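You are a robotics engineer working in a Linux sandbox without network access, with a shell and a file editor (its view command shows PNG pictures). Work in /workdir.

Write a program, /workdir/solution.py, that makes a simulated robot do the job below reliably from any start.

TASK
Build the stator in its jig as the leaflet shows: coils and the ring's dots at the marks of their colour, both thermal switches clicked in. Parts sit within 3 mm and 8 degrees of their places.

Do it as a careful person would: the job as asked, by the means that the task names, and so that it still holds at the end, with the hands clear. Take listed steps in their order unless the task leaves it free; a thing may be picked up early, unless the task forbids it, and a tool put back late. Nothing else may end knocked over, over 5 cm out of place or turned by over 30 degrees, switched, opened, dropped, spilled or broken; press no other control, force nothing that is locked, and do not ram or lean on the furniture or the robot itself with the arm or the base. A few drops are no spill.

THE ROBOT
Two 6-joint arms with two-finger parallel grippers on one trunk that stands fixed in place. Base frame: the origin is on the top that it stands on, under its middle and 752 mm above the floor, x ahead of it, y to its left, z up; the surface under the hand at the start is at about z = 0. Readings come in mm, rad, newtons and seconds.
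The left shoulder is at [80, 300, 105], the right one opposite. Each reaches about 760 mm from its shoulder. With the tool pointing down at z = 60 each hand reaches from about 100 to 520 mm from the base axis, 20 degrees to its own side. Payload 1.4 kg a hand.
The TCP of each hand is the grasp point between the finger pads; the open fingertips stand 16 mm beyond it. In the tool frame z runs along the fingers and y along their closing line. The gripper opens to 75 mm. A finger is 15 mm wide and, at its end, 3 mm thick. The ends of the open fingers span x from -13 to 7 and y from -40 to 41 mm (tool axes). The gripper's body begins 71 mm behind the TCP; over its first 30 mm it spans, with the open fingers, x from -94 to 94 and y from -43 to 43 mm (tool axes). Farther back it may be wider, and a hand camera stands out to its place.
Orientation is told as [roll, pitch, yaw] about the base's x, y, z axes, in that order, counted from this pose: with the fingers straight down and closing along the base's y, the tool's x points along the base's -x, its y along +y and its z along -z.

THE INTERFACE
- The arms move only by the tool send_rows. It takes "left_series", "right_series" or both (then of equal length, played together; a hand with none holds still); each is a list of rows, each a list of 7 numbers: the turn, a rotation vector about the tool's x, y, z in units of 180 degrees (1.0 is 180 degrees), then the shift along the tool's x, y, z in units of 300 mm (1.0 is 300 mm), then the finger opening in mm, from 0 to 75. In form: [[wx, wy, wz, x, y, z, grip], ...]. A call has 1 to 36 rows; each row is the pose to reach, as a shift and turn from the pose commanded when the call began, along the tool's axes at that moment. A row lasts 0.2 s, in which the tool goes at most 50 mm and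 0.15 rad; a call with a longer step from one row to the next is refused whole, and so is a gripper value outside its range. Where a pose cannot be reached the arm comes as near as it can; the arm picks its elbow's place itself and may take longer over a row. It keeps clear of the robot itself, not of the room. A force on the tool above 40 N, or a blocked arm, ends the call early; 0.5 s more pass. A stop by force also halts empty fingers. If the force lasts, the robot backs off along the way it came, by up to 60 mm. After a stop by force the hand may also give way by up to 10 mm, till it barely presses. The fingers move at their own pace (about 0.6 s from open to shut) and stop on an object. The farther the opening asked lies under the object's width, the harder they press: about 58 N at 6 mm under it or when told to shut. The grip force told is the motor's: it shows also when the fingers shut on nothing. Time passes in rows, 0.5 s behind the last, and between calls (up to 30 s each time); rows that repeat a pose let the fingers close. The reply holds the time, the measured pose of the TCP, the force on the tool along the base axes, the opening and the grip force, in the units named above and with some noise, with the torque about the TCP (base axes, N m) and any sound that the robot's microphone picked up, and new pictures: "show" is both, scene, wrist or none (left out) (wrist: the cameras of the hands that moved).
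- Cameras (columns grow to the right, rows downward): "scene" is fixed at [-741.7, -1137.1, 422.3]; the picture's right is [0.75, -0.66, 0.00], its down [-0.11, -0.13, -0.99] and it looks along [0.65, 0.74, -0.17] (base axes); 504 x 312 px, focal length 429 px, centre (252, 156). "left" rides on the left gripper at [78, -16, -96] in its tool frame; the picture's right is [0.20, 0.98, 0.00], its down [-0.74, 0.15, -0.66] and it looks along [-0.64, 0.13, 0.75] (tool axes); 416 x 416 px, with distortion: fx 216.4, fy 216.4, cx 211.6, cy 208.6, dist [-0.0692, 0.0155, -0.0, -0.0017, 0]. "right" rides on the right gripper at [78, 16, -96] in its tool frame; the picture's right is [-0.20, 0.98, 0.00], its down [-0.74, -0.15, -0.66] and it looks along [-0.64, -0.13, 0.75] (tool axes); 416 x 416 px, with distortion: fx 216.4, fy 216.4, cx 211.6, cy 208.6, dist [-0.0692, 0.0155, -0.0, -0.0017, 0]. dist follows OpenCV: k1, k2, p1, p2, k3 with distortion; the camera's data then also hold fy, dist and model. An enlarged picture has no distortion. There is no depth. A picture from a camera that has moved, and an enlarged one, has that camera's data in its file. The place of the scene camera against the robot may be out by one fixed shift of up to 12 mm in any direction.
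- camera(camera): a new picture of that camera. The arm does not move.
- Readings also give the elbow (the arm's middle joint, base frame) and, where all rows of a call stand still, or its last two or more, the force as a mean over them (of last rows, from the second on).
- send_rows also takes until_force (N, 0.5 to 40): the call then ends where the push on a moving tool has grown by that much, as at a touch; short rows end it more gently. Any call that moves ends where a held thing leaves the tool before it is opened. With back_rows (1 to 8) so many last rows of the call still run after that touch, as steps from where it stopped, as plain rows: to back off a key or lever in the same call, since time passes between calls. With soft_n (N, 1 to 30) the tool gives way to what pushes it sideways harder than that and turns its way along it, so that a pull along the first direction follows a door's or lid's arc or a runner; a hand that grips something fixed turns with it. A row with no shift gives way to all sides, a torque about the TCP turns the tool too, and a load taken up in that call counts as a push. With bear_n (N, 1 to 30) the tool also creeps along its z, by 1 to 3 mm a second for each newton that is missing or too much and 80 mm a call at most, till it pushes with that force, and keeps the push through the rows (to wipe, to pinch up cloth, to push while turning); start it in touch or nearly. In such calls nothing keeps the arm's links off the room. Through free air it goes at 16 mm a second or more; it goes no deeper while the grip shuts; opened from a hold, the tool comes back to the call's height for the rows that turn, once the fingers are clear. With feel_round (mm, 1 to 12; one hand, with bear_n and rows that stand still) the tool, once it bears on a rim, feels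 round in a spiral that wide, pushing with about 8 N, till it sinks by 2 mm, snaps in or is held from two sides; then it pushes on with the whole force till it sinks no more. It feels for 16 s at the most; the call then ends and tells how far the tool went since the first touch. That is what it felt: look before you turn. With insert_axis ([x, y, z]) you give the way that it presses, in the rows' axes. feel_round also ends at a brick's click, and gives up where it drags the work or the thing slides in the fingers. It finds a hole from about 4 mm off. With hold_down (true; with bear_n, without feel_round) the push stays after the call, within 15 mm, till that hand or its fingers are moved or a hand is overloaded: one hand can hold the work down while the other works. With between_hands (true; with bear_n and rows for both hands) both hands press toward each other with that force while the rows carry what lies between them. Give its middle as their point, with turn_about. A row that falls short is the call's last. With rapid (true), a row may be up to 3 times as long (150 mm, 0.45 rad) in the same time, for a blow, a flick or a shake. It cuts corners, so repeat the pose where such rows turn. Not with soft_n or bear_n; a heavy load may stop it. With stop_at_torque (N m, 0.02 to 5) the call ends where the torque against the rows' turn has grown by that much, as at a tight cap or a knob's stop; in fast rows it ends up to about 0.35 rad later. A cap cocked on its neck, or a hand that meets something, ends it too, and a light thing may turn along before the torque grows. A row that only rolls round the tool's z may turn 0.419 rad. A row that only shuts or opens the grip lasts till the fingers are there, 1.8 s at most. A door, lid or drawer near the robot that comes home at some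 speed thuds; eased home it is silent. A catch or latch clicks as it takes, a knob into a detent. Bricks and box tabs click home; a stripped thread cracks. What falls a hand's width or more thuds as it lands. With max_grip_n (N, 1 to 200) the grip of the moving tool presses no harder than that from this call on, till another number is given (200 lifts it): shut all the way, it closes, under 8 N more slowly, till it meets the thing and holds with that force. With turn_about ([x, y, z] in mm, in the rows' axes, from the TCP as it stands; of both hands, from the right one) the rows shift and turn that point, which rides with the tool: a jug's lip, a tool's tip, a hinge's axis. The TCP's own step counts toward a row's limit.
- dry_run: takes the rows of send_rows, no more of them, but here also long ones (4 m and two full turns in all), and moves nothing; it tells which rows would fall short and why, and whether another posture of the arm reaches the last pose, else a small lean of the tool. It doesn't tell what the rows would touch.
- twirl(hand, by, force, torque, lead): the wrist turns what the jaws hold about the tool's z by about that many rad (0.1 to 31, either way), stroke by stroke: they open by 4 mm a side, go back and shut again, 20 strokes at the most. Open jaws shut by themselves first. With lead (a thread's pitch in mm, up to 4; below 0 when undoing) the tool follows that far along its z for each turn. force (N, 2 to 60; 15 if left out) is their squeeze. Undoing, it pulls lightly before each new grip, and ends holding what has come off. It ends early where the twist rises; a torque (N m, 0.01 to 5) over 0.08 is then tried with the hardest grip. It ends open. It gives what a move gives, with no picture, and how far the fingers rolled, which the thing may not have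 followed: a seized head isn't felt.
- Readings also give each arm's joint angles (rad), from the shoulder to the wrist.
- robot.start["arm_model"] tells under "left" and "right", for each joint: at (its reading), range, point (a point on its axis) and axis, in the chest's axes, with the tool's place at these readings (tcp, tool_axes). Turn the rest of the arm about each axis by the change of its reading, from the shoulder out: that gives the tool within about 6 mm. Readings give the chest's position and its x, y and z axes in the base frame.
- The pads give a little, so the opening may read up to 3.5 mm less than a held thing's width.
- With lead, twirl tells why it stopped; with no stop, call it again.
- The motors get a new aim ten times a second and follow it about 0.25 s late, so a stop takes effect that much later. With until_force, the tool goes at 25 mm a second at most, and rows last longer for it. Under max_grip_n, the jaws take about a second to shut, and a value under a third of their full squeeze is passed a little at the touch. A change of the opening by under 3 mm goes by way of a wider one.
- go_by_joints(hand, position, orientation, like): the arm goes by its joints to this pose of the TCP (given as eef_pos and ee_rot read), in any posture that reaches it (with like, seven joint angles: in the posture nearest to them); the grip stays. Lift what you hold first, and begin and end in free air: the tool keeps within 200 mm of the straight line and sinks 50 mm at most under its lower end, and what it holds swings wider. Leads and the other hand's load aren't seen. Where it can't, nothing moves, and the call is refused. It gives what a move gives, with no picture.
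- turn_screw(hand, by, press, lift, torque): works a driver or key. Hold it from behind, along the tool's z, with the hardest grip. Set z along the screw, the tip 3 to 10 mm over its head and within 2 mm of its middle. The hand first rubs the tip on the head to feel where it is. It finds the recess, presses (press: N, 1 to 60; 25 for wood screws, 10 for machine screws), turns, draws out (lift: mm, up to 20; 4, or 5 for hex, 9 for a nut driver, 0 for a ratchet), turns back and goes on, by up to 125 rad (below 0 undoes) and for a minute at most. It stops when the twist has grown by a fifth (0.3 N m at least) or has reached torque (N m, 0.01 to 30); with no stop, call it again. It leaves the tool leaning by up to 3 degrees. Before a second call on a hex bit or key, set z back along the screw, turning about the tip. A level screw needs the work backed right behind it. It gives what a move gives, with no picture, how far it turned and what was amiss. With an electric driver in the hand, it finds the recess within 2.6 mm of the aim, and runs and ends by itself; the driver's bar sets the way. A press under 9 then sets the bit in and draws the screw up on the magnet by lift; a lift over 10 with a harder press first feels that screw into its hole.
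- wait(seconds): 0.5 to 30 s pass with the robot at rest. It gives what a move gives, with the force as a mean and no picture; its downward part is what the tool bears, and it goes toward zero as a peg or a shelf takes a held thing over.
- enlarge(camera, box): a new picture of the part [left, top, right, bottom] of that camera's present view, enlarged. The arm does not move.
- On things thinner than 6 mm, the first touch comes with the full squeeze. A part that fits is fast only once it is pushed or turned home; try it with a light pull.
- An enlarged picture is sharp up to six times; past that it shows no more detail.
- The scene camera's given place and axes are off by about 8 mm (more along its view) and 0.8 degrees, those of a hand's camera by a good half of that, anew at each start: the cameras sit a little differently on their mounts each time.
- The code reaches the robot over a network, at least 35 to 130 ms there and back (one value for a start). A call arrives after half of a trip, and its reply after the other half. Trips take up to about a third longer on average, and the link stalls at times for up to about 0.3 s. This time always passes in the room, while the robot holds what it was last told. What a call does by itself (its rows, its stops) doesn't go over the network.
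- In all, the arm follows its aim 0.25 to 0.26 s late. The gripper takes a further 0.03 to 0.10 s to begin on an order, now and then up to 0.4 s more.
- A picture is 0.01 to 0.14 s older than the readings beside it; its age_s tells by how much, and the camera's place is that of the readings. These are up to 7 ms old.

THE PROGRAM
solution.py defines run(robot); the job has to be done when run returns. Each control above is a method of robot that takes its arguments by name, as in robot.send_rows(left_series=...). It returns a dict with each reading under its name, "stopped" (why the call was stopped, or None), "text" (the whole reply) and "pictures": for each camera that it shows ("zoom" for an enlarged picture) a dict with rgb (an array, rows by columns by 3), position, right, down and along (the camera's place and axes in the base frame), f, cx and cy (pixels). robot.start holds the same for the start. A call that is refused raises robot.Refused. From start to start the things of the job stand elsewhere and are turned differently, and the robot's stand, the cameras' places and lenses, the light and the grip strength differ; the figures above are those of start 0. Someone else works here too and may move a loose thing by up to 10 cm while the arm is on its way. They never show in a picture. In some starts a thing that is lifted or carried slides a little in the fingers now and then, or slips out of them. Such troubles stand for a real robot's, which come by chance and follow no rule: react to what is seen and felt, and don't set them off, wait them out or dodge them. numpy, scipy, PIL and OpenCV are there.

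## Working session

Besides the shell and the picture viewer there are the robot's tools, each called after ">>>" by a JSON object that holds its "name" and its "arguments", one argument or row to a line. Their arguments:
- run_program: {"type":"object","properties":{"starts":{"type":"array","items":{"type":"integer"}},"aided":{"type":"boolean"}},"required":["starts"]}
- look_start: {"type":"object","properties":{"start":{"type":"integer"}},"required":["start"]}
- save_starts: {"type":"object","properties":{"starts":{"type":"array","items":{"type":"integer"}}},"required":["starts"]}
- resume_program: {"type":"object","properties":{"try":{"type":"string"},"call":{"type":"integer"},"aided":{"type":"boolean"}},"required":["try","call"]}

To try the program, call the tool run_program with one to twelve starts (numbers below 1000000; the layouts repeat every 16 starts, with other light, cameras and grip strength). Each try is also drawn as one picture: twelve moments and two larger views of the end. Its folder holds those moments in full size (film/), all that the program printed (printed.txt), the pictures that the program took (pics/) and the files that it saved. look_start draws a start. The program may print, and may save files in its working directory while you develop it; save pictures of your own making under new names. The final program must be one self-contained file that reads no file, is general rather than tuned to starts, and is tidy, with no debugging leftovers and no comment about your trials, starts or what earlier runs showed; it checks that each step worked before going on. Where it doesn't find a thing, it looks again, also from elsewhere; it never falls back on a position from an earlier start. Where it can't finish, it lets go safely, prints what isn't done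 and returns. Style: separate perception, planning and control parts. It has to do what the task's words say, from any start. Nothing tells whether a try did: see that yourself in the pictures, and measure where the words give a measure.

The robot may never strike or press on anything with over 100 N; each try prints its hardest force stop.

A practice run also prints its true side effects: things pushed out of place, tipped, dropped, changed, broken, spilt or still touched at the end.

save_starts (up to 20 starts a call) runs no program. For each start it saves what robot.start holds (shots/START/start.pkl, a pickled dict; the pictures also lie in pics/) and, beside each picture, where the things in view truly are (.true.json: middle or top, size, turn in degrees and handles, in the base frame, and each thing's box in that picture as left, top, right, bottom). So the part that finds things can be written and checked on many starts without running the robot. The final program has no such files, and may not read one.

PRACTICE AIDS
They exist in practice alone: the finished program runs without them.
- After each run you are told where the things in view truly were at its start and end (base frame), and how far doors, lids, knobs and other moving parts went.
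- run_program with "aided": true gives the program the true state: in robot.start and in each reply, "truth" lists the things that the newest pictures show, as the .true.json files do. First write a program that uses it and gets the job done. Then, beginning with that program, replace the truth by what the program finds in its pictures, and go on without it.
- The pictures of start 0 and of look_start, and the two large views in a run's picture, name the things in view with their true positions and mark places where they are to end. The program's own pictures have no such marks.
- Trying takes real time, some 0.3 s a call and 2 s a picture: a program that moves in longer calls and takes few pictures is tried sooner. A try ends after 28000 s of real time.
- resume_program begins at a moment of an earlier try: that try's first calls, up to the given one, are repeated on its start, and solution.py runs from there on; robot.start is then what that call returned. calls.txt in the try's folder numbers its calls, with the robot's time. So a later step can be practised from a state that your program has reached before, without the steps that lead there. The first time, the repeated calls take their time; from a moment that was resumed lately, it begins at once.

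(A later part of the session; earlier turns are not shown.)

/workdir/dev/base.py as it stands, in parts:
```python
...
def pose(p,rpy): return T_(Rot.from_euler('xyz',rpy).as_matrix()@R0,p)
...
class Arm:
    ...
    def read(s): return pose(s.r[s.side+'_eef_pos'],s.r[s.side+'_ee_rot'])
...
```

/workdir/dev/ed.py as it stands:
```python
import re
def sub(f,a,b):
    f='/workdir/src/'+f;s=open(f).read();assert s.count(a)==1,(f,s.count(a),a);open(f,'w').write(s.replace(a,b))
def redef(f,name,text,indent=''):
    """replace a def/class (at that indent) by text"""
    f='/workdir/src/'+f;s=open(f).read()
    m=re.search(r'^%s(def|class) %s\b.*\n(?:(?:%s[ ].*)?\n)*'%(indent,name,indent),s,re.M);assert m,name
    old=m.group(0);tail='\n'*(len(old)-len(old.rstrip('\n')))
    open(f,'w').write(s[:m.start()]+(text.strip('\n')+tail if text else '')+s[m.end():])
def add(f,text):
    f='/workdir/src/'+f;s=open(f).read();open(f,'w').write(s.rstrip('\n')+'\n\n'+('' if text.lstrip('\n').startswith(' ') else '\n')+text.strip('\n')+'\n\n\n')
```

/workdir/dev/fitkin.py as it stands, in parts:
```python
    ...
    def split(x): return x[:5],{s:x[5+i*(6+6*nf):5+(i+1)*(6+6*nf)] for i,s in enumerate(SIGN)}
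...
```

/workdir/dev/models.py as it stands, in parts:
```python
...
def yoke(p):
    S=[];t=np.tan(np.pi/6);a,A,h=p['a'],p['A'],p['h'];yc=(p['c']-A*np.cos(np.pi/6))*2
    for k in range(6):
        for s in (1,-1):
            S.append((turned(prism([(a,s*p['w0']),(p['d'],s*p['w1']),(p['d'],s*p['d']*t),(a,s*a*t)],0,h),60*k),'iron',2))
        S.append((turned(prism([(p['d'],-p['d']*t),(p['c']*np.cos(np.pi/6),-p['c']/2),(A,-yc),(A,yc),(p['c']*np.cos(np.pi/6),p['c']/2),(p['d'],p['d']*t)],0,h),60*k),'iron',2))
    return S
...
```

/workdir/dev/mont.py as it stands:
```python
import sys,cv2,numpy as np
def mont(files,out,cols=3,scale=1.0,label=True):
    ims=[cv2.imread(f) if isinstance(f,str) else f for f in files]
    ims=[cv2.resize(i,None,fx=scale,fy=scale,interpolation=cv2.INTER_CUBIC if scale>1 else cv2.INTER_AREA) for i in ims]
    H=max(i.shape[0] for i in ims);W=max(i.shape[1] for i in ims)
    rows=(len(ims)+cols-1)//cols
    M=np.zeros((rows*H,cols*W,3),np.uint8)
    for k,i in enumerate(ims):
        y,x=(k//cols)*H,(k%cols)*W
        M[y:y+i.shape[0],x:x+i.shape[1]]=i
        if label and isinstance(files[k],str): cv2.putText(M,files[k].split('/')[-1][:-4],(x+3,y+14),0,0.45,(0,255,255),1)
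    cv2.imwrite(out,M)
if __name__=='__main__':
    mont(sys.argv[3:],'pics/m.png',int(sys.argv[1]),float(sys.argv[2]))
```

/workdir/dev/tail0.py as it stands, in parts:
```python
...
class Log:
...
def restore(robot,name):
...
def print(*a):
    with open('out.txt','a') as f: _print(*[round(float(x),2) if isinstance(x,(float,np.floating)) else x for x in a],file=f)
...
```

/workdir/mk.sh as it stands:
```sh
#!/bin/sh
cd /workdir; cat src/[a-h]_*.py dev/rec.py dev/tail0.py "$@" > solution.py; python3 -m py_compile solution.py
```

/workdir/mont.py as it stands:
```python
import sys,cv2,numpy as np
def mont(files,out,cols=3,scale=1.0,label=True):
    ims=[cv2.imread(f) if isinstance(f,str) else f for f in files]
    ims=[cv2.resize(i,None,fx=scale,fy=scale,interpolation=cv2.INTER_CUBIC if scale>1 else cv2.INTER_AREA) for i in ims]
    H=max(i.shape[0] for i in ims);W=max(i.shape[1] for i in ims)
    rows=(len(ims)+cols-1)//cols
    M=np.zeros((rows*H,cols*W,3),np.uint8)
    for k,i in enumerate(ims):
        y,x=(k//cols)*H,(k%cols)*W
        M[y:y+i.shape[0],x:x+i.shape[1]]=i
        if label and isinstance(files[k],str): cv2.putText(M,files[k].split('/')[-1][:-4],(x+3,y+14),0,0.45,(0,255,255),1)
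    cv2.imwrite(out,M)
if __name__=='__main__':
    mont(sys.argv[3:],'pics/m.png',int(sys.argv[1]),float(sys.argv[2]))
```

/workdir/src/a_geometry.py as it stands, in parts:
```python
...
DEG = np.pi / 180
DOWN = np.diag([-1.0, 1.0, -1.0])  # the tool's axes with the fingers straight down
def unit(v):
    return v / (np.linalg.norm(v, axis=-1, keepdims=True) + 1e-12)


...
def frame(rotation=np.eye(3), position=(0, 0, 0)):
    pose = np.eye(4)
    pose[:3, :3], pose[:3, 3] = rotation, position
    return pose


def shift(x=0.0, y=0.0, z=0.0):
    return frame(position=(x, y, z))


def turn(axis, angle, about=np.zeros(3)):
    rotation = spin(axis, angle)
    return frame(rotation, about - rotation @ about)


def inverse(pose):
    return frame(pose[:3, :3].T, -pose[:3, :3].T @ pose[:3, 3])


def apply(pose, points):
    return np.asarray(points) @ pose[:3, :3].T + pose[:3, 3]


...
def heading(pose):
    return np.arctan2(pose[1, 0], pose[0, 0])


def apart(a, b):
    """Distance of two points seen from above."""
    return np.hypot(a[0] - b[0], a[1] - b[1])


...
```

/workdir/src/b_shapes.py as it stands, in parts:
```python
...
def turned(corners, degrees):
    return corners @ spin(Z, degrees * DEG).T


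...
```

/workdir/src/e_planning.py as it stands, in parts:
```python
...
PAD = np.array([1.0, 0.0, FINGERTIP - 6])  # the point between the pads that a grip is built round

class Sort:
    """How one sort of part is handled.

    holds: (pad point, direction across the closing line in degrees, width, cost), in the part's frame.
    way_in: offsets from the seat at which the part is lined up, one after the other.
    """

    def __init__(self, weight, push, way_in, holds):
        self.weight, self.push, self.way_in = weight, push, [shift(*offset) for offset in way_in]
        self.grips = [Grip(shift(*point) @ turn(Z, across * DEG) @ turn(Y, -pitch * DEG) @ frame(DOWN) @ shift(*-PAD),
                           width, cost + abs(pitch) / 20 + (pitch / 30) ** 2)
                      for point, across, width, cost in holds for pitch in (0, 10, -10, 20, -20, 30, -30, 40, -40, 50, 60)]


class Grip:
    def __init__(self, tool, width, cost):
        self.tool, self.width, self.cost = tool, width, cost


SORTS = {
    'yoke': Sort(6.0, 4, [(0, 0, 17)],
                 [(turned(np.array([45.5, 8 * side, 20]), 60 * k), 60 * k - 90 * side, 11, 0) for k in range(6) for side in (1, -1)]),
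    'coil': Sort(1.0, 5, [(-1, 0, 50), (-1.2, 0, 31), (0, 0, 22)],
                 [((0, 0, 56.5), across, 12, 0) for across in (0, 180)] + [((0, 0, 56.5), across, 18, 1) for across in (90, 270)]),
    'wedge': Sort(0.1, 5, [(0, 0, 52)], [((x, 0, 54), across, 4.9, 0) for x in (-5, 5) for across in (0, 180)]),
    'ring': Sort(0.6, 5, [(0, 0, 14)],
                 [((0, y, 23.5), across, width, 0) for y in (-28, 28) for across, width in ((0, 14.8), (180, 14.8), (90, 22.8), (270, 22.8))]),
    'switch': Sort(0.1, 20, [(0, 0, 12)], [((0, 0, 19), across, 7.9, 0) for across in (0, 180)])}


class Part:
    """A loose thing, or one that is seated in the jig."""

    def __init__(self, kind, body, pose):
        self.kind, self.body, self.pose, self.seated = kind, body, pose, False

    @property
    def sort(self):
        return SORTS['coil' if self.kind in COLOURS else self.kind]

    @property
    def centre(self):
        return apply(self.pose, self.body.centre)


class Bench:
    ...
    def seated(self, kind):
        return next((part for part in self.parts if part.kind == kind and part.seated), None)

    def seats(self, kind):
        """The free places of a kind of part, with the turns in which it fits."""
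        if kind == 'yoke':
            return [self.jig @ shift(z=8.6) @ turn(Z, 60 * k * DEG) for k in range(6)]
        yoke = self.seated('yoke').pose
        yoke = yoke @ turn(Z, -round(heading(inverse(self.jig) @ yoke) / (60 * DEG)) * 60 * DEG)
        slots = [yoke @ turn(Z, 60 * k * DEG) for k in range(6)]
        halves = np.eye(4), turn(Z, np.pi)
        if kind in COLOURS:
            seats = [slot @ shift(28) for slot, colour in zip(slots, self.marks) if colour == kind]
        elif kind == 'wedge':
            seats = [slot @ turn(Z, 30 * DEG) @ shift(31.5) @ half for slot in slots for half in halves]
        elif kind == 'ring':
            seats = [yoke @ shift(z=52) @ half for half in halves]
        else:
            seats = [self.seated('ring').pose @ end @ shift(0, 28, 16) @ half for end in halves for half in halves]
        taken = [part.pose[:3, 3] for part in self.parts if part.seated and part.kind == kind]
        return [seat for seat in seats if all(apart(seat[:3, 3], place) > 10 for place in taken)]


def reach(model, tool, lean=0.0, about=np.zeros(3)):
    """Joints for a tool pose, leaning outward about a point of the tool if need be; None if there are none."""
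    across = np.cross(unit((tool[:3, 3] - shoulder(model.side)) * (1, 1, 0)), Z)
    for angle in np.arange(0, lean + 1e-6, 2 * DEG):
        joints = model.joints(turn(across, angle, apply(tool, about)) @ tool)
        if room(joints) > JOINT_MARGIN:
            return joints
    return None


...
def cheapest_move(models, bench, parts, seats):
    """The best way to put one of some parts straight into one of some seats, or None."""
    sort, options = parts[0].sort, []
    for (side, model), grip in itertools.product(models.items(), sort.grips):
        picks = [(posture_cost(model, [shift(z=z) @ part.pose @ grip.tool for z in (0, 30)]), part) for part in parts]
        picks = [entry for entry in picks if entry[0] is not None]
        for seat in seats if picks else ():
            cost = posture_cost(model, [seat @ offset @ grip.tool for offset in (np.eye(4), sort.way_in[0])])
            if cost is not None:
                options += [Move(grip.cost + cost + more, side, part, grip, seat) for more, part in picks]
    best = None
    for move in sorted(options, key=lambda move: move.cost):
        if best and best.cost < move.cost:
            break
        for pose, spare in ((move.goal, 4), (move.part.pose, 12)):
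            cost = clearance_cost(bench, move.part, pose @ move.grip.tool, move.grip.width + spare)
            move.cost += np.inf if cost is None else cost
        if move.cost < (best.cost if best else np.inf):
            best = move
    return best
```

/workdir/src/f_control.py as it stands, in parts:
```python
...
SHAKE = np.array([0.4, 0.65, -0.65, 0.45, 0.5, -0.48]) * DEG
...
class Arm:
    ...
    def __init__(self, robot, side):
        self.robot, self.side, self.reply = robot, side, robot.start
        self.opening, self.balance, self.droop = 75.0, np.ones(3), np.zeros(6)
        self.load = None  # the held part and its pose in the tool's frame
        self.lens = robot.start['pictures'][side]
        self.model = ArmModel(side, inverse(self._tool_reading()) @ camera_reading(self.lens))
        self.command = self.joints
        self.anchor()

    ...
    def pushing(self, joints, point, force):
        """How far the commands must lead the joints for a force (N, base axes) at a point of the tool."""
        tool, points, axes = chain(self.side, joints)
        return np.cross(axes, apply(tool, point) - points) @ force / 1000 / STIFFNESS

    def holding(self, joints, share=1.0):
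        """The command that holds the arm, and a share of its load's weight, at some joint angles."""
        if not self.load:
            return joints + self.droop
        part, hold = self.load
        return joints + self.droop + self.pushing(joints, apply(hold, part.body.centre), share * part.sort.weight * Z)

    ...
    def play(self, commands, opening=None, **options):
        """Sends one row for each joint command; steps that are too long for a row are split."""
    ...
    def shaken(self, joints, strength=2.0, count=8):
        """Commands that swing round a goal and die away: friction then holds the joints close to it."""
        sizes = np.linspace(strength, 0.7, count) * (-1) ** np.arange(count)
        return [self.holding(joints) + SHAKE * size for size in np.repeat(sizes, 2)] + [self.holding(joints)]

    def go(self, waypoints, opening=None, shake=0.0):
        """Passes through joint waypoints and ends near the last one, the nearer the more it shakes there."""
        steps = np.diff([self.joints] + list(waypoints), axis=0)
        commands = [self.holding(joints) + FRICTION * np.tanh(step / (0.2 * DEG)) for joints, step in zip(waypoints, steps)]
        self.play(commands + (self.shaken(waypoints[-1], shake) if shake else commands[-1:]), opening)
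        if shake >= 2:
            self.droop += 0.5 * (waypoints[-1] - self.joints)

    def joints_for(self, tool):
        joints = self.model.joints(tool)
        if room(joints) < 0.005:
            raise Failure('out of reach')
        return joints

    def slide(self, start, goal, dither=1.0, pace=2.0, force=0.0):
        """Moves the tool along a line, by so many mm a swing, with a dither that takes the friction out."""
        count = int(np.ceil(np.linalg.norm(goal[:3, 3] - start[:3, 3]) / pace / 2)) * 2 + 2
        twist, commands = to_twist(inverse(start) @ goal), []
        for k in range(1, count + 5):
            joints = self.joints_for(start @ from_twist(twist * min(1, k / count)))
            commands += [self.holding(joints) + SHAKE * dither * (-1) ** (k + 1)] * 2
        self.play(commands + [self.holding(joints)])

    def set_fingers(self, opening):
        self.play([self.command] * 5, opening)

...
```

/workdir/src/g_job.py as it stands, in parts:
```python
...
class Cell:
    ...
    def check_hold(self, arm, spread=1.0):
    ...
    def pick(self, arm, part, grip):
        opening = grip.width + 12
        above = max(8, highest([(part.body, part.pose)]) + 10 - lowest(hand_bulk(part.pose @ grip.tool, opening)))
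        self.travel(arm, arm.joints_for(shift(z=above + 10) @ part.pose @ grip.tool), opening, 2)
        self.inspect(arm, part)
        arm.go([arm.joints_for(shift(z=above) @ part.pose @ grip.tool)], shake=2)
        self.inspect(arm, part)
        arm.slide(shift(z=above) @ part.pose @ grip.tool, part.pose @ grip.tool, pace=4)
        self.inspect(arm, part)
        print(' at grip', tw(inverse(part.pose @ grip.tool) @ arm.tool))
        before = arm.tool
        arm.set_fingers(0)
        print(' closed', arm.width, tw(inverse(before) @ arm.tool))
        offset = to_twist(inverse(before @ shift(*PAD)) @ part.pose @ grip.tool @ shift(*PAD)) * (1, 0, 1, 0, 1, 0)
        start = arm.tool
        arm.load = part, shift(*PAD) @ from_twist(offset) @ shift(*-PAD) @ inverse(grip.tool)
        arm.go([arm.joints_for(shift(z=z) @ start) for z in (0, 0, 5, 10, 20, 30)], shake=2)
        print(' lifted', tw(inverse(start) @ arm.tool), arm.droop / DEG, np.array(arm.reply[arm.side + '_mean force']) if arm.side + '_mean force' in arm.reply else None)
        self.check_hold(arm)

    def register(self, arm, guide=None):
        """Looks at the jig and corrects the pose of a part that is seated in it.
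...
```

```bash
cd /workdir && ls runs/003_start14/pics | tr '\n' ' '; echo; ls -la runs/; ls runs/006_start0/pics | tr '\n' ' '; echo;  ls runs/007_start0/pics | tr '\n' ' '; grep -l -i leaflet runs/*/solution.py | head; grep -n "enlarge" runs/003_start14/solution.py
```

```text
000_left.json 000_left.png 000_right.json 000_right.png 000_scene.json 000_scene.png 001_zoom.json 001_zoom.png 002_zoom.json 002_zoom.png 003_zoom.json 003_zoom.png 004_zoom.json 004_zoom.png 005_zoom.json 005_zoom.png 006_zoom.json 006_zoom.png 007_zoom.json 007_zoom.png 008_zoom.json 008_zoom.png 009_zoom.json 009_zoom.png 010_zoom.json 010_zoom.png 
total 132
drwxr-xr-x 33 agent agent 4096 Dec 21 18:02 .
drwxr-xr-x  9 agent agent 4096 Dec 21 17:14 ..
drwxr-xr-x  3 agent agent 4096 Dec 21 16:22 002_start0
drwxr-xr-x  4 agent agent 4096 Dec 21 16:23 003_start14
drwxr-xr-x  4 agent agent 4096 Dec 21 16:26 004_start0
drwxr-xr-x  4 agent agent 4096 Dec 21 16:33 005_start0
drwxr-xr-x  4 agent agent 4096 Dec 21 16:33 005_start16
drwxr-xr-x  4 agent agent 4096 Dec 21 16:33 005_start32
drwxr-xr-x  4 agent agent 4096 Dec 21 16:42 006_start0
drwxr-xr-x  4 agent agent 4096 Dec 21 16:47 007_start0
drwxr-xr-x  4 agent agent 4096 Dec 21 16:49 008_start0
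drwxr-xr-x  4 agent agent 4096 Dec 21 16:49 008_start5
drwxr-xr-x  4 agent agent 4096 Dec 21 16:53 009_start0
drwxr-xr-x  4 agent agent 4096 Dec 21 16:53 009_start5
drwxr-xr-x  4 agent agent 4096 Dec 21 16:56 010_start0
drwxr-xr-x  4 agent agent 4096 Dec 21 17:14 011_start0
drwxr-xr-x  4 agent agent 4096 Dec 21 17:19 012_start0
drwxr-xr-x  4 agent agent 4096 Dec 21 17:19 012_start1
drwxr-xr-x  4 agent agent 4096 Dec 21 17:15 012_start14
drwxr-xr-x  4 agent agent 4096 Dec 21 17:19 012_start4
drwxr-xr-x  4 agent agent 4096 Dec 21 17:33 013_start0
drwxr-xr-x  4 agent agent 4096 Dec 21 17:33 013_start5
drwxr-xr-x  3 agent agent 4096 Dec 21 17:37 014_start0
drwxr-xr-x  4 agent agent 4096 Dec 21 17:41 015_start0
drwxr-xr-x  4 agent agent 4096 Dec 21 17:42 016_start0
drwxr-xr-x  4 agent agent 4096 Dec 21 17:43 017_start0
drwxr-xr-x  4 agent agent 4096 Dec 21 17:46 018_start0
drwxr-xr-x  4 agent agent 4096 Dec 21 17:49 019_start0
drwxr-xr-x  4 agent agent 4096 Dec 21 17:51 020_start0
drwxr-xr-x  4 agent agent 4096 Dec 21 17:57 021_start0
drwxr-xr-x  4 agent agent 4096 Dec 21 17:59 022_start0
drwxr-xr-x  4 agent agent 4096 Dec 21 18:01 023_start0
drwxr-xr-x  4 agent agent 4096 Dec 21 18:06 024_start0
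000_left.json 000_left.png 000_right.json 000_right.png 000_scene.json 000_scene.png 003_left.json 003_left.png 004_zoom.json 004_zoom.png 005_left.json 005_left.png 007_zoom.json 007_zoom.png 008_left.json 008_left.png 009_zoom.json 009_zoom.png 010_left.json 010_left.png 011_zoom.json 011_zoom.png 017_zoom.json 017_zoom.png 022_zoom.json 022_zoom.png 027_zoom.json 027_zoom.png 031_zoom.json 031_zoom.png 036_zoom.json 036_zoom.png 042_zoom.json 042_zoom.png 047_zoom.json 047_zoom.png 052_zoom.json 052_zoom.png 056_zoom.json 056_zoom.png 061_zoom.json 061_zoom.png 066_zoom.json 066_zoom.png 071_zoom.json 071_zoom.png 076_zoom.json 076_zoom.png 080_zoom.json 080_zoom.png 083_zoom.json 083_zoom.png 088_zoom.json 088_zoom.png 092_zoom.json 092_zoom.png 097_zoom.json 097_zoom.png 104_right.json 104_right.png 105_zoom.json 105_zoom.png 106_right.json 106_right.png 108_zoom.json 108_zoom.png 109_right.json 109_right.png 110_zoom.json 110_zoom.png 111_right.json 111_right.png 112_zoom.json 112_zoom.png 117_zoom.json 117_zoom.png 121_zoom.json 121_zoom.png 126_zoom.json 126_zoom.png 130_zoom.json 130_zoom.png 135_zoom.json 135_zoom.png 139_zoom.json 139_zoom.png 144_zoom.json 144_zoom.png 149_zoom.json 149_zoom.png 154_zoom.json 154_zoom.png 158_zoom.json 158_zoom.png 163_zoom.json 163_zoom.png 167_zoom.json 167_zoom.png 171_zoom.json 171_zoom.png 176_zoom.json 176_zoom.png 180_zoom.json 180_zoom.png 
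000_left.json 000_left.png 000_right.json 000_right.png 000_scene.json 000_scene.png 008_zoom.json 008_zoom.png 011_zoom.json 011_zoom.png 013_zoom.json 013_zoom.png 016_zoom.json 016_zoom.png 019_zoom.json 019_zoom.png 024_zoom.json 024_zoom.png 029_zoom.json 029_zoom.png 030_zoom.json 030_zoom.png 036_zoom.json 036_zoom.png 041_zoom.json 041_zoom.png 042_zoom.json 042_zoom.png runs/011_start0/solution.py
runs/012_start0/solution.py
runs/012_start1/solution.py
runs/012_start14/solution.py
runs/012_start4/solution.py
runs/013_start0/solution.py
runs/013_start5/solution.py
runs/014_start0/solution.py
runs/015_start0/solution.py
runs/016_start0/solution.py
7:        r=robot.enlarge(camera='scene',box=list(box))
```

```bash
cd /workdir && python3 dev/mont.py 4 0.9 runs/003_start14/pics/00[1-8]_zoom.png
```

```text
(no output)
```

View /workdir/pics/m.png

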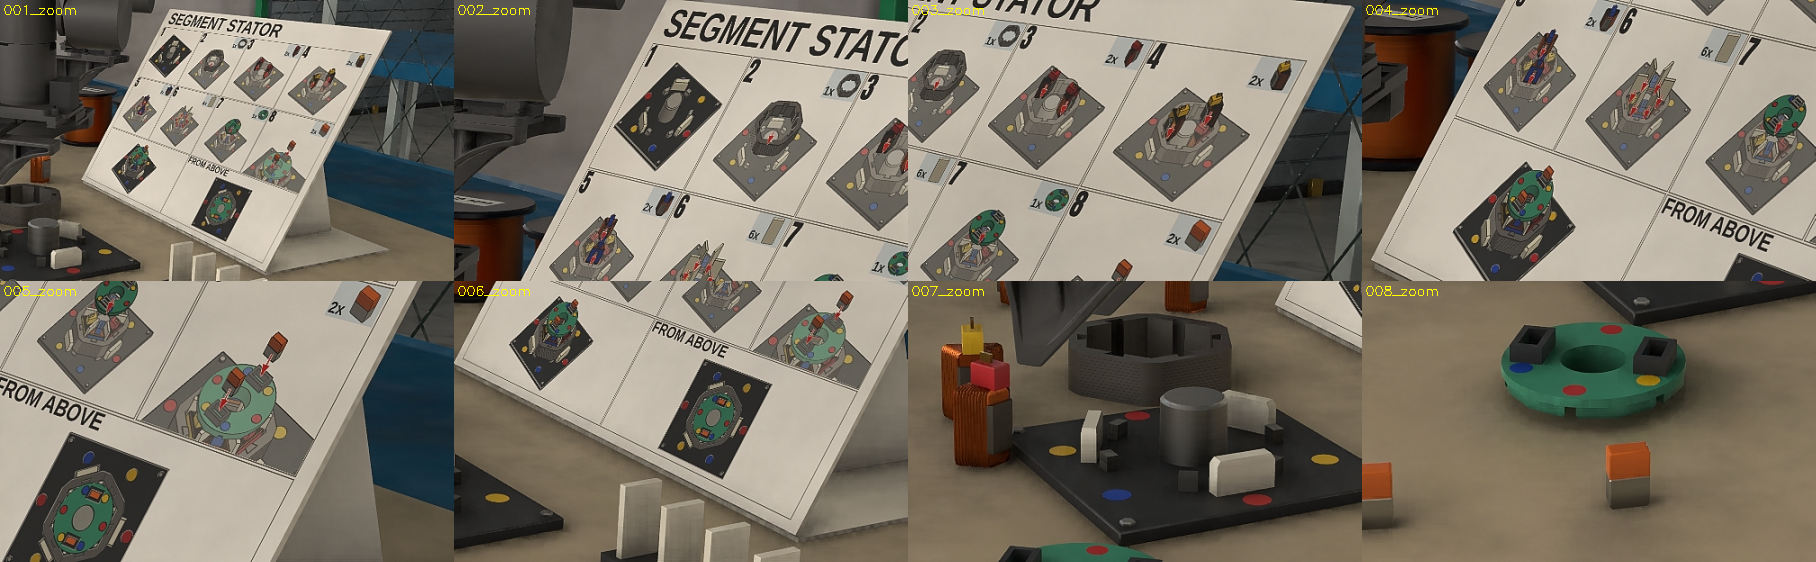

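```bash
cd /workdir && for r in 020 021 022; do echo "#### $r"; awk '/^def tw/{f=1;next} f' runs/${r}_start0/solution.py | tail -32 | cut -c1-260; done; echo; cut -c1-170 runs/022_start0/out.txt | head -70
```

```text
#### 020
def snap(picture,part): return None
def run(robot):
    robot=Log(robot);robot.n=104
    record('snap',lambda:robot.n)
    cell=restore(robot,'/workdir/runs/013_start0/state104.pkl');b=cell.bench
    for side,kinds in (('left',('red','yellow')),('right',('switch','wedge'))):
        arm=cell.arms[side]
        for kind in kinds:
          for part in b.loose(kind)[:1 if kind=='wedge' else 2]:
            c=part.centre;n=0
            for az,slope,dist in ((-100,0.1,175),(-50,0.55,200),(-25,-0.2,175),(0,0.8,230),(25,0.1,175),(50,0.6,200),(100,0.1,175)):
                tool=looking_at(arm.model,c,dist,bearing_to(side,c)+az*DEG,slope)
                for up in (0,15,30,45):
                    q=arm.model.joints(shift(z=up)@tool)
                    if is_roomy(arm.model,b,q,4):
                        try: cell.travel(arm,q,75)
                        except Failure: break
                        snap(arm.look(c,2*part.body.radius+14),part);n+=1;break
            print(kind,n)
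        cell.park(arm)
#### 021
    arm.play([arm.holding(q,0.5)]*2+[arm.holding(q,0)+arm.pushing(q,point,-part.sort.push*Z)+SHAKE*(-1)**(k//2) for k in range(8)]+[arm.holding(q,0)+arm.pushing(q,point,-part.sort.push*Z)])
    print('pushed',tw(inverse(motion@m.goal)@arm.tool@arm.load[1]),forces(arm))
    cell.check_hold(arm)
    motion,tool=cell.register(arm);print('seen',tw(inverse(motion@m.goal)@tool@arm.load[1]))
    q=arm.joints
    arm.play([arm.holding(q,0)]*3);part.pose=m.goal;part.seated=True;arm.load=None
    arm.set_fingers(m.grip.width+5)
    start=arm.tool;arm.go([arm.joints_for(shift(z=z)@start) for z in (5,12,20,30)])
    motion,tool=cell.register(arm)
    picture=arm.look(part.centre,2*part.body.radius+20)
    origin=motion@part.pose
    mo,_,share=fit_edges([(picture,origin,[(part.body,np.eye(4))],picture.hand+[(bb,motion@p) for bb,p in b.low_things(part)])],certainty(1,1,3,.01,.01,.03),(3,1.5,.8,.6))
    print('seated',share,tw(mo));part.pose=part.pose@mo
    dump(cell,'state%d.pkl'%robot.n)
def run(robot):
    robot=Log(robot);robot.n=162
    record('fit_edges',lambda:robot.n)
    cell=restore(robot,'/workdir/runs/019_start0/state162.pkl');b=cell.bench;arm=cell.arms['left'];yoke=b.seated('yoke')
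    yoke.pose=shift(*yoke.pose[:2,3],16.6)@turn(Z,heading(yoke.pose))
    cell.check_hold(arm);cell.register(arm,yoke);cell.register(arm,yoke)
    def state(tag):
        w,tool=cell.register(arm,yoke);seat=w@min(b.seats('red'),key=lambda s:apart(s[:3,3],tool[:3,3]))
        print(tag,tw(inverse(seat)@tool@arm.load[1]),forces(arm)[0]);return seat
    seat=state('start');at=shift(-1,0,40);H=lambda:inverse(arm.load[1])
    for dx,dy in ((0,0),(0,1),(0,-1),(0,2),(0,-2),(0,3),(0,-3),(-1.5,0),(1.5,0),(0,0),(0,0),(0,0)):
        print('--',dx,dy)
        arm.slide(seat@at@H(),seat@shift(-1.5,dy,23)@H(),pace=6);seat=state('low')
        arm.go([arm.joints_for(seat@shift(dx,dy,22)@H())],shake=1.6);seat=state('above')
        arm.slide(seat@shift(dx,dy,22)@H(),seat@shift(dx,dy,10)@H(),pace=2);seat=state('slid')
        at=shift(-0.5,0,25)
        arm.go([arm.joints_for(seat@shift(0,0,z)@H()) for z in (15,20,25)])
    cell.check_hold(arm)
#### 022
    seat=motion@m.goal@inverse(arm.load[1])
    arm.slide(motion@at@inverse(arm.load[1]),seat)
    print('slid',tw(inverse(motion@m.goal)@arm.tool@arm.load[1]),forces(arm))
    q=arm.joints_for(seat);point=arm.load[1][:3,3]
    arm.play([arm.holding(q,0.5)]*2+[arm.holding(q,0)+arm.pushing(q,point,-part.sort.push*Z)+SHAKE*(-1)**(k//2) for k in range(8)]+[arm.holding(q,0)+arm.pushing(q,point,-part.sort.push*Z)])
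    print('pushed',tw(inverse(motion@m.goal)@arm.tool@arm.load[1]),forces(arm))
    cell.check_hold(arm)
    motion,tool=cell.register(arm);print('seen',tw(inverse(motion@m.goal)@tool@arm.load[1]))
    q=arm.joints
    arm.play([arm.holding(q,0)]*3);part.pose=m.goal;part.seated=True;arm.load=None
    arm.set_fingers(m.grip.width+5)
    start=arm.tool;arm.go([arm.joints_for(shift(z=z)@start) for z in (5,12,20,30)])
    motion,tool=cell.register(arm)
    picture=arm.look(part.centre,2*part.body.radius+20)
    origin=motion@part.pose
    mo,_,share=fit_edges([(picture,origin,[(part.body,np.eye(4))],picture.hand+[(bb,motion@p) for bb,p in b.low_things(part)])],certainty(1,1,3,.01,.01,.03),(3,1.5,.8,.6))
    print('seated',share,tw(mo));part.pose=part.pose@mo
    dump(cell,'state%d.pkl'%robot.n)
def run(robot):
    robot=Log(robot);robot.n=162
    cell=restore(robot,'/workdir/runs/019_start0/state162.pkl');b=cell.bench;arm=cell.arms['left'];yoke=b.seated('yoke')
    yoke.pose=shift(*yoke.pose[:2,3],16.6)@turn(Z,heading(yoke.pose));arm.droop*=0
    cell.check_hold(arm);cell.register(arm,yoke);cell.register(arm,yoke)
    seat=min(b.seats('red'),key=lambda s:apart(s[:3,3],arm.tool[:3,3]));goal=seat@shift(-1,0,45)
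    q=arm.joints_for(goal@inverse(arm.load[1]));up=arm.joints_for(shift(z=10)@goal@inverse(arm.load[1]))-q;print(up/DEG)
    sg=np.sign(up);c=arm.holding(q)
    def state(tag):
        w,tool=cell.register(arm)
        print(tag,(arm.joints-q)/DEG,tw(inverse(w@goal)@tool@arm.load[1])[:3],tw(inverse(goal)@w@goal)[:3])
    F=abs(SHAKE)*sg
    for name,rows in (('step2',[c+2*F]*3+[c-F]*4),('step3',[c+3*F]*3+[c-F]*4),('ramp',[c+3*F]*3+[c+F*a for a in (1,0,-.5,-.8,-1,-1,-1)]),('pre',[c-2*F]*2+[c+2.5*F]*2+[c-F]*2+[c]*2)):
        for k in range(6): arm.play(rows);state(name)

 hold 0.7 [ 0.49 -0.14  0.13  0.28  0.2   0.97] width 11.5
[-0.01  0.23 -2.6   2.37 -0.   -0.01]
step2 [ 0.12  0.32  0.33 -0.16  0.23 -0.14] [ 1.17 -0.65 -3.28] [0.09 0.18 0.08]
step2 [0.05 0.34 0.1  0.05 0.14 0.3 ] [ 1.45 -0.56 -2.33] [-0.11  0.11 -0.07]
step2 [-0.07  0.15  0.52 -0.21  0.01  0.18] [ 1.81 -0.25 -3.2 ] [ 0.03 -0.01  0.05]
step2 [-0.11  0.27  0.39 -0.12  0.1   0.18] [ 2.29 -0.77 -3.33] [-0.22  0.1  -0.01]
step2 [-0.08  0.38 -0.04  0.21  0.09  0.05] [ 1.86 -0.78 -1.99] [ 0.11  0.16 -0.24]
step2 [ 0.04  0.32  0.42 -0.04  0.11  0.15] [ 2.09  0.17 -3.71] [-0.1   0.04  0.01]
step3 [ 0.02  0.23  0.49 -0.17  0.09  0.03] [ 1.85 -0.13 -3.54] [-0.04  0.13  0.06]
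step3 [ 0.08  0.15  0.6  -0.11  0.02  0.08] [ 1.81  0.9  -3.33] [ 0.06  0.02 -0.13]
step3 [ 0.13 -0.07  0.53 -0.04  0.04  0.15] [ 1.55  1.09 -1.85] [0.07 0.1  0.04]
step3 [ 0.32  0.15  0.63 -0.17  0.24  0.44] [ 1.24  1.85 -3.74] [-0.28  0.47  0.16]
step3 [ 0.35  0.28  0.39 -0.15  0.1   0.25] [-0.08  1.45 -3.4 ] [-0.31  0.06  0.18]
step3 [0.21 0.1  0.42 0.03 0.09 0.04] [ 1.18  0.84 -2.44] [-0.01  0.02  0.  ]
ramp [ 0.13 -0.04  0.57 -0.08 -0.2   0.09] [ 0.52  1.73 -2.14] [0.03 0.13 0.09]
ramp [ 0.21  0.25  0.24 -0.02  0.16  0.06] [ 0.79  0.33 -2.45] [ 0.18 -0.1  -0.03]
ramp [ 0.09  0.17  0.54 -0.14 -0.08 -0.02] [ 1.13  1.27 -3.47] [-0.13  0.03 -0.07]
ramp [ 0.14  0.4  -0.15  0.31 -0.07  0.14] [ 0.47  0.63 -1.58] [-0.11 -0.09  0.18]
ramp [-0.01  0.67 -0.35  0.38 -0.19 -0.03] [ 0.34 -0.27 -2.48] [-0.06  0.05 -0.04]
ramp [ 0.13  0.31  0.36 -0.03 -0.    0.36] [ 1.    1.09 -3.42] [0.1  0.11 0.04]
pre [ 0.02  0.37  0.43 -0.34  0.16  0.04] [ 0.9  -0.61 -3.73] [-0.82  1.   -0.24]
pre [ 0.11  0.55  0.14 -0.08  0.03  0.28] [ 0.87 -0.19 -3.82] [-1.28  1.45 -0.23]
pre [-0.04  0.33  0.23  0.07 -0.06  0.13] [ 1.42  0.3  -3.06] [-0.2   0.13  0.05]
pre [-0.19  0.35  0.16  0.09 -0.11  0.09] [ 1.86 -0.28 -2.79] [ 0.07 -0.12 -0.04]
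pre [ 0.19  0.25  0.59 -0.04  0.09  0.34] [ 2.17  1.63 -4.13] [-1.63  1.2   0.1 ]
pre [-0.13  0.28  0.27  0.02 -0.08 -0.07] [ 2.06 -0.6  -2.98] [-0.15  0.09  0.07]
```

```bash
cd /workdir && awk '/^def run/{f=1} f' runs/023_start0/solution.py | cut -c1-260; echo; cut -c1-150 runs/023_start0/out.txt | head -90
```

```text
def run(robot):
    robot=Log(robot);robot.n=162
    cell=restore(robot,'/workdir/runs/019_start0/state162.pkl');b=cell.bench;arm=cell.arms['left'];yoke=b.seated('yoke')
    yoke.pose=shift(*yoke.pose[:2,3],16.6)@turn(Z,heading(yoke.pose));arm.droop*=0
    cell.check_hold(arm);cell.register(arm,yoke);cell.register(arm,yoke)
    seat=min(b.seats('red'),key=lambda s:apart(s[:3,3],arm.tool[:3,3]));H=inverse(arm.load[1])
    def state(tag,see=False):
        w,tool=cell.register(arm,yoke) if see else (np.eye(4),arm.tool)
        print(tag,tw(inverse(w@seat)@tool@arm.load[1]),forces(arm)[0]@seat[:3,:3])
    Q=lambda *o:arm.joints_for(seat@shift(*o)@H)
    foot=apply(arm.load[1],(14,0,9))
    arm.go([Q(-1.5,0,z) for z in (36,32,28,24)])
    for N,dy in ((4,2.5),(4,-2.5),(7,2.5)):
        print('-- sweep',N,dy)
        arm.go([Q(-0.5,dy,23)],shake=1.6);state('above',1)
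        q=Q(-0.5,dy,19)
        P=lambda fx,fy,n:arm.holding(q)+arm.pushing(q,foot,seat[:3,:3]@(fx,fy,-n))
        arm.play([P(0,0,n) for n in (0,1,2,N,N,N)]);state('touch',1)
        for f in (0.5,1,1.5,2,2.5,3,3.5,4):
            arm.play([P(0,-np.sign(dy)*f,N)]*2);state(f)
        state('end',1)
        arm.go([Q(0,0,z) for z in (15,20,25)])
    for dy in (2.5,-2.5):
        print('-- feel',dy)
        arm.go([Q(-0.5,dy,23)],shake=1.6);state('above',1)
        arm.play([arm.command]*3,bear_n=6,feel_round=4,insert_axis=(-Z@forward('left',arm.command)[:3,:3]).tolist())
        print(arm.reply['text'][:60],[l for l in arm.reply['text'].split('\n') if not l.startswith(('left_','right','chest','t:'))]);state('end',1)
        arm.anchor();state('anchored',1)
        arm.go([Q(0,0,z) for z in (5,10,15,20,25)])

 hold 0.72 [ 0.53 -0.14  0.08  0.28  0.08  1.  ] width 11.5
-- sweep 4 2.5
above [ 0.58  3.55 21.24  0.36 -0.25 -0.02] [ 2.09  3.17 -2.4 ]
touch [-0.3   2.57 19.04  0.18 -0.03 -0.02] [-1.14 -1.74  3.5 ]
0.5 [-0.42  2.98 18.95  0.3  -0.03  0.15] [0.68 0.62 2.2 ]
1 [-0.57  2.85 18.96  0.2  -0.02 -0.01] [-0.61  0.28  3.1 ]
1.5 [-1.69  3.26 18.88 -0.02 -0.01 -0.18] [-0.3  -0.11  3.3 ]
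2 [-0.98  2.14 18.99 -0.02 -0.01 -0.05] [0.48 0.72 2.5 ]
2.5 [-2.07 -0.69 18.59 -0.69  0.06  0.05] [ 0.09  0.2  -0.6 ]
3 [-1.86 -1.1  18.49 -0.69  0.06  0.05] [0.05 1.5  1.3 ]
3.5 [-1.96 -1.07 18.38 -0.69  0.06  0.04] [1.22 2.34 1.5 ]
4 [-1.96 -1.22 18.02 -0.79  0.1   0.06] [0.7  2.83 1.5 ]
end [-1.26 -0.79 18.01 -0.64  0.11  0.02] [0.7  2.83 1.5 ]
-- sweep 4 -2.5
above [-0.8  -0.76 19.33  0.45 -0.32 -0.17] [ 0.02 -0.5  -1.3 ]
touch [-1.74 -1.8  18.97  0.25 -0.17 -0.17] [-0.59 -0.22  3.4 ]
0.5 [-2.19 -0.33 18.87  0.25  0.06 -0.18] [-2.44 -1.68  4.6 ]
1 [-2.37 -0.03 18.86  0.29  0.07 -0.2 ] [-0.19 -0.31  3.4 ]
1.5 [-1.51 -0.21 18.84  0.28 -0.04 -0.14] [-0.54 -1.72  2.7 ]
2 [-0.45 -0.61 18.82  0.51 -0.05  0.03] [-0.28 -0.71  2.5 ]
2.5 [-1.12  0.92 18.69  0.5  -0.17 -0.29] [-0.34 -1.71  4.5 ]
3 [-0.36  1.74 18.73  0.79 -0.28 -0.03] [-0.44 -1.82  3.3 ]
3.5 [ 1.24  3.95 17.05  1.24 -0.45  0.05] [-0.46 -4.02  1.3 ]
4 [ 2.05  4.31 16.7   1.47 -0.56  0.15] [-0.1  -2.91  2.  ]
end [ 0.54  1.23 16.85  1.1  -0.49  0.08] [-0.1  -2.91  2.  ]
-- sweep 7 2.5
above [ 0.29  3.19 20.66  0.39 -0.24  0.17] [-1.53 -2.05 -0.6 ]
touch [ 0.07  2.96 18.95  0.34 -0.23  0.17] [-0.99 -0.23  6.  ]
0.5 [ 0.31  3.38 18.51  0.45 -0.16  0.27] [0.38 0.61 5.2 ]
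1 [-0.72  3.89 18.51  0.36 -0.15  0.09] [-0.59 -0.42  6.8 ]
1.5 [-1.12  3.92 18.32  0.27 -0.12  0.07] [0.6  0.02 6.7 ]
2 [-0.83  3.31 18.37  0.1  -0.01  0.09] [0.03 2.   6.1 ]
2.5 [-0.77  2.82 18.79 -0.01 -0.    0.16] [0.26 1.11 5.9 ]
3 [-0.78  2.26 18.8  -0.07 -0.    0.11] [1.02 2.44 4.2 ]
3.5 [-0.99 -0.74 10.97 -0.14 -0.64 -0.14] [ 0.61  2.52 -0.2 ]
4 [-0.81 -0.67  9.99 -0.13 -0.65 -0.14] [-0.17  1.9  -0.4 ]
end [-0.11 -0.53 10.27 -0.03 -0.63 -0.18] [-0.17  1.9  -0.4 ]
-- feel 2.5
above [-0.69  3.14 21.95  0.19 -0.16 -0.14] [-0.21  0.29 -1.1 ]
```

```bash
cd /workdir && grep -E "^end|^--" runs/024_start0/out.txt | cut -c1-110; cat runs/018_start0/out.txt | cut -c1-150 | tail -40
```

```text
-- feel 0 2 6 4
end [-1.27  0.01 -8.89  0.83  2.02 -0.37] [0.16 1.21 1.8 ] [0. 0. 0. 0. 0. 0.]
-- feel 0 -2 6 4
end [-2.58 -4.31 18.19 -0.52  0.97  0.57] [-2.23 -2.18  7.6 ] [ 0.08  0.27 -2.07  2.58  0.33 -0.51]
-- feel -2 2 6 4
end [-7.05 -4.83 16.49 -1.71  1.47  0.2 ] [-1.56 -1.25  6.4 ] [-0.05  0.65 -3.02  4.24  0.08 -0.16]
-- feel -2 -2 6 4
end [-8.47 -5.35 16.34 -1.47  1.74  0.54] [-1.37 -0.95  5.9 ] [-0.21  1.07 -3.68  4.6   0.28 -0.84]
-- feel 0 3.5 6 5
end [-8.27 -5.27 16.11 -4.48  1.3   0.09] [-2.43 -2.18  5.7 ] [-1.41  2.22 -5.47  7.11 -1.98 -1.15]
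-- feel 0 -3.5 6 5
end [-6.04 -0.45 -1.87 -1.09  2.39 -0.13] [ 1.71 -0.34  4.8 ] [-0.51  1.96 -9.    9.12  1.11 -0.47]
-- feel 0 1.5 4 3
end [-4.36 -1.66 -3.83 -2.7   1.33  0.37] [ 0.92 -0.67  1.9 ] [-0.72  1.7  -9.2  10.1  -0.71 -1.02]
-- feel 0 -1.5 4 3
end [-4.16 -0.81 -9.72 -1.65  1.4   0.06] [-1.21 -2.54  5.7 ] [ -0.79   1.39 -10.05  10.56   0.06  -0.61]
-- feel -1 2 8 6
end [-3.29 -3.02 -8.69 -5.87  1.1   1.29] [ 0.51 -6.09  5.9 ] [ -2.07   4.   -13.72  14.55  -3.38  -2.65]
-- feel -1 -2 8 6
end [-3.3  -3.72 -8.16 -7.45  2.37  1.67] [-2.47 -6.69  6.5 ] [ -2.48   6.87 -17.63  17.45  -3.73  -3.38]
 register 0.74 [ 0.18 -0.32 -0.93 -0.03  0.46  0.21]
 register 0.71 [ 0.45  0.15 -0.57  0.09  0.48  0.21]
  error [ 0.6  -1.81  0.72 -0.21  0.1   0.2 ]
 register 0.74 [ 1.24 -0.83 -0.85  0.08  0.46  0.4 ]
  error [ 0.6  -0.99 -0.31 -0.   -0.09 -0.14]
 register 0.74 [ 0.97 -0.76 -0.85  0.09  0.48  0.33]
  error [ 2.43 -1.64 -0.88  0.09 -0.13  0.24]
 register 0.71 [ 1.33 -0.65 -0.79  0.12  0.44  0.35]
  error [ 1.52 -2.45  0.19  0.08 -0.02  0.25]
 register 0.74 [ 1.24 -0.99 -0.65  0.08  0.5   0.38]
  error [ 1.96 -0.6   0.61  0.27  0.06  0.05]
 register 0.74 [ 0.96 -0.65 -0.62  0.08  0.5   0.33]
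 register 0.7 [ 0.84 -0.57 -0.59  0.07  0.4   0.38]
  error [ 1.87 -0.87 -0.82  0.21  0.17  0.13]
 register 0.69 [ 0.62 -0.4  -0.4   0.05  0.4   0.26]
  error [ 2.05 -2.68  1.02 -0.23  0.14  0.31]
 register 0.71 [ 0.66 -0.31 -0.7   0.08  0.39  0.34]
  error [ 0.94 -1.44  1.   -0.02  0.07  0.14]
 register 0.7 [ 0.67 -0.39 -0.58  0.07  0.4   0.3 ]
  error [ 1.97 -0.58  0.58  0.02 -0.06  0.08]
 register 0.71 [ 0.57 -0.01 -0.59  0.1   0.39  0.32]
  error [ 1.78 -1.83  0.14  0.08  0.02  0.11]
 register 0.7 [ 0.55 -0.01 -0.6   0.08  0.4   0.32]
 register 0.67 [ 0.97 -0.58 -0.52  0.1   0.32  0.28]
  error [ 0.46 -0.92 -0.75  0.16  0.07  0.25]
 register 0.68 [ 0.95 -0.57 -0.26  0.09  0.32  0.37]
  error [ 0.04 -1.26  2.39 -0.08  0.34  0.03]
 register 0.66 [ 1.17 -0.7  -0.65  0.11  0.3   0.34]
  error [-0.19 -1.36  1.54  0.    0.31  0.07]
 register 0.67 [ 1.12 -0.95 -0.58  0.06  0.29  0.38]
  error [ 2.63 -0.86 -0.37  0.11 -0.02  0.11]
 register 0.68 [ 0.15  0.09 -0.69  0.07  0.26  0.16]
  error [ 1.85 -2.32 -0.41 -0.01  0.08  0.25]
slid [ 0.7   0.06  0.37 -0.17  0.14 -0.03] (array([-0.3,  0. , -0.5]), [])
pushed [ -0.91   0.97 -12.26   1.01  -0.13  -0.08] (array([-0.6, -0.1,  0.4]), [])
 hold 0.15 [ 3.78  1.5  -5.6   0.01  6.68  0.28] width 0.0
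 register 0.68 [ 0.85 -0.56 -0.52  0.07  0.18  0.3 ]
seen [ 9.13 -0.83 -6.65  1.09 -6.55 -0.77]
 register 0.65 [ 1.03 -0.21 -0.63  0.13  0.32  0.42]
seated 0.06 [-0.29 -0.49 -1.91  0.    0.03  0.37]
```

```bash
cd /workdir
cat > /tmp/e.py <<'E'
exec(open('/workdir/dev/ed.py').read())
redef('e_planning.py','Sort','''
class Sort:
    """How one sort of part is handled.

    weight, push: in N; push is what seats it.
    rim: how far above its seat it meets the rim of its hole.
    toe, slack, lean: the point that goes in first, how far aside it is set down, and the tilt (degrees) that lowers it.
    holds: (pad point, direction across the closing line in degrees, width, cost), in the part's frame.
    """

    def __init__(self, weight, push, rim, toe, slack, lean, holds):
        self.weight, self.push, self.rim = weight, push, rim
        self.toe, self.slack, self.lean = np.array(toe, float), np.array(slack, float), np.array(lean) * DEG
        self.grips = [Grip(shift(*point) @ turn(Z, across * DEG) @ turn(Y, -pitch * DEG) @ frame(DOWN) @ shift(*-PAD),
                           width, cost + abs(pitch) / 20 + (pitch / 30) ** 2)
                      for point, across, width, cost in holds for pitch in (0, 10, -10, 20, -20, 30, -30, 40, -40, 50, 60)]

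    def entry(self, mirror=(1, 1)):
        """The toe, and the pose from the seat in which the part is set on the rim."""
        toe = self.toe * (*mirror, 1)
        tilt = turn(X, -self.lean[1] * mirror[1], toe) @ turn(Y, self.lean[0] * mirror[0], toe)
        return toe, shift(*self.slack * mirror, self.rim) @ tilt
''')
s=open('/workdir/src/e_planning.py').read()
a=s.index('SORTS = {');b=s.index('class Part')
s=s[:a]+'''SORTS = {
    'yoke': Sort(6.0, 4, 11, (0, 0, 0), (0, 0), (0, 0),
                 [(turned(np.array([45.5, 8 * side, 20]), 60 * k), 60 * k - 90 * side, 11, 0) for k in range(6) for side in (1, -1)]),
    'coil': Sort(1.0, 5, 28, (17.4, 6.2, 9.4), (-1.2, -1.5), (0, 3),
                 [((0, 0, 56.5), across, 12, 0) for across in (0, 180)] + [((0, 0, 56.5), across, 18, 1) for across in (90, 270)]),
    'wedge': Sort(0.1, 5, 46, (0, 0, 0), (0, 0), (0, 0), [((x, 0, 54), across, 4.9, 0) for x in (-5, 5) for across in (0, 180)]),
    'ring': Sort(0.6, 5, 6, (0, 0, 0), (0, 0), (0, 0),
                 [((0, y, 23.5), across, width, 0) for y in (-28, 28) for across, width in ((0, 14.8), (180, 14.8), (90, 22.8), (270, 22.8))]),
    'switch': Sort(0.1, 20, 8, (7.9, 3.95, 0), (-2, -1.8), (5, 7), [((0, 0, 19), across, 7.9, 0) for across in (0, 180)])}


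'''+s[b:]
open('/workdir/src/e_planning.py','w').write(s)
sub('e_planning.py','shift(z=8.6)','shift(z=9)')
sub('e_planning.py',"yoke = yoke @ turn(Z, -round","yoke = yoke @ shift(z=-9) @ turn(Z, -round")
sub('e_planning.py',"(np.eye(4), sort.way_in[0])","(np.eye(4), shift(z=sort.rim + 10))")
sub('f_control.py',"self.opening, self.balance, self.droop = 75.0, np.ones(3), np.zeros(6)","self.opening, self.balance = 75.0, np.ones(3)")
sub('f_control.py',"return joints + self.droop\n","return joints\n")
sub('f_control.py',"joints + self.droop + self","joints + self")
sub('f_control.py',"""        if shake >= 2:
            self.droop += 0.5 * (waypoints[-1] - self.joints)
""","""        if shake >= 1.5: ARRIVALS.append((self.side, waypoints[-1], self.joints, shake, bool(self.load)))  #dbg
""")
sub('f_control.py',"    def set_fingers(",'''    def bear(self, joints, point, forces, dither=0.0):
        """Stays sprung to some joint angles and adds a force at a point of the tool, one for each row."""
        self.play([self.holding(joints) + self.pushing(joints, point, force) + SHAKE * dither * (-1) ** (k // 2) * (k < len(forces) - 1)
                   for k, force in enumerate(forces)])

    def set_fingers(''')
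sub('f_control.py',"pace=2.0, force=0.0","pace=2.0")
sub('g_job.py',"arm.droop / DEG, ","")
E
python3 /tmp/e.py; echo "ARRIVALS=[]" >> dev/tail0.py
cat > dev/x6.py <<'E'
def forces(arm):
    r=arm.reply;s=arm.side
    return np.array(r[s+'_contact_force']),[l for l in r['text'].split('\n') if 'sound' in l or 'click' in l or 'thud' in l]
def run(robot):
    robot=Log(robot);robot.n=162
    cell=restore(robot,'/workdir/runs/019_start0/state162.pkl');b=cell.bench;arm=cell.arms['left'];yoke=b.seated('yoke')
    yoke.pose=shift(*yoke.pose[:2,3],17)@turn(Z,heading(yoke.pose))
    cell.check_hold(arm);cell.register(arm,yoke);cell.register(arm,yoke)
    seat=min(b.seats('red'),key=lambda s:apart(s[:3,3],arm.tool[:3,3]));part,hold=arm.load;H=inverse(hold);sort=part.sort
    Q=lambda p:arm.joints_for(seat@p@H)
    arm.go([Q(shift(-1.5,0,z)) for z in (45,41,37,33)])
    for lean,slack in ((3,-1.5),(0,-1.5)):
      for k in range(6):
        sort.lean=np.array([0,lean*DEG]);sort.slack=np.array([-1.2,slack]);toe,entry=sort.entry((1,(-1)**k));point=apply(hold,toe)
        def off(see=False):
            w,tool=cell.register(arm,yoke) if see else (np.eye(4),arm.tool)
            return apply(inverse(w@seat)@tool@hold,toe)-toe-(0,0,sort.rim)
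        print('--',lean,slack,k)
        q=Q(entry);arm.play(arm.shaken(Q(shift(z=3)@entry),1.6)+[arm.holding(q)+arm.pushing(q,point,-n*Z) for n in (0,1,2,3,4,4)])
        e=off(True);print('touch',e,forces(arm)[0])
        if e[2]>-2.5:
            d=seat[:3,:3]@unit(-e*(1,1,0));q=arm.joints-arm.pushing(q,point,0*Z);out=[]
            for f in (1.5,2.2,2.9,3.6,4.3):
                arm.bear(q,point,[f*d-5*Z]*5,0.5);e=off();out.append(e.round(1).tolist())
                if e[2]<-2.5: break
            print(out,off(True))
        arm.go([Q(shift(0,0,z)) for z in (24,28,32)])
    cell.check_hold(arm)
E
./mk.sh dev/x6.py
```

```text
(no output)
```

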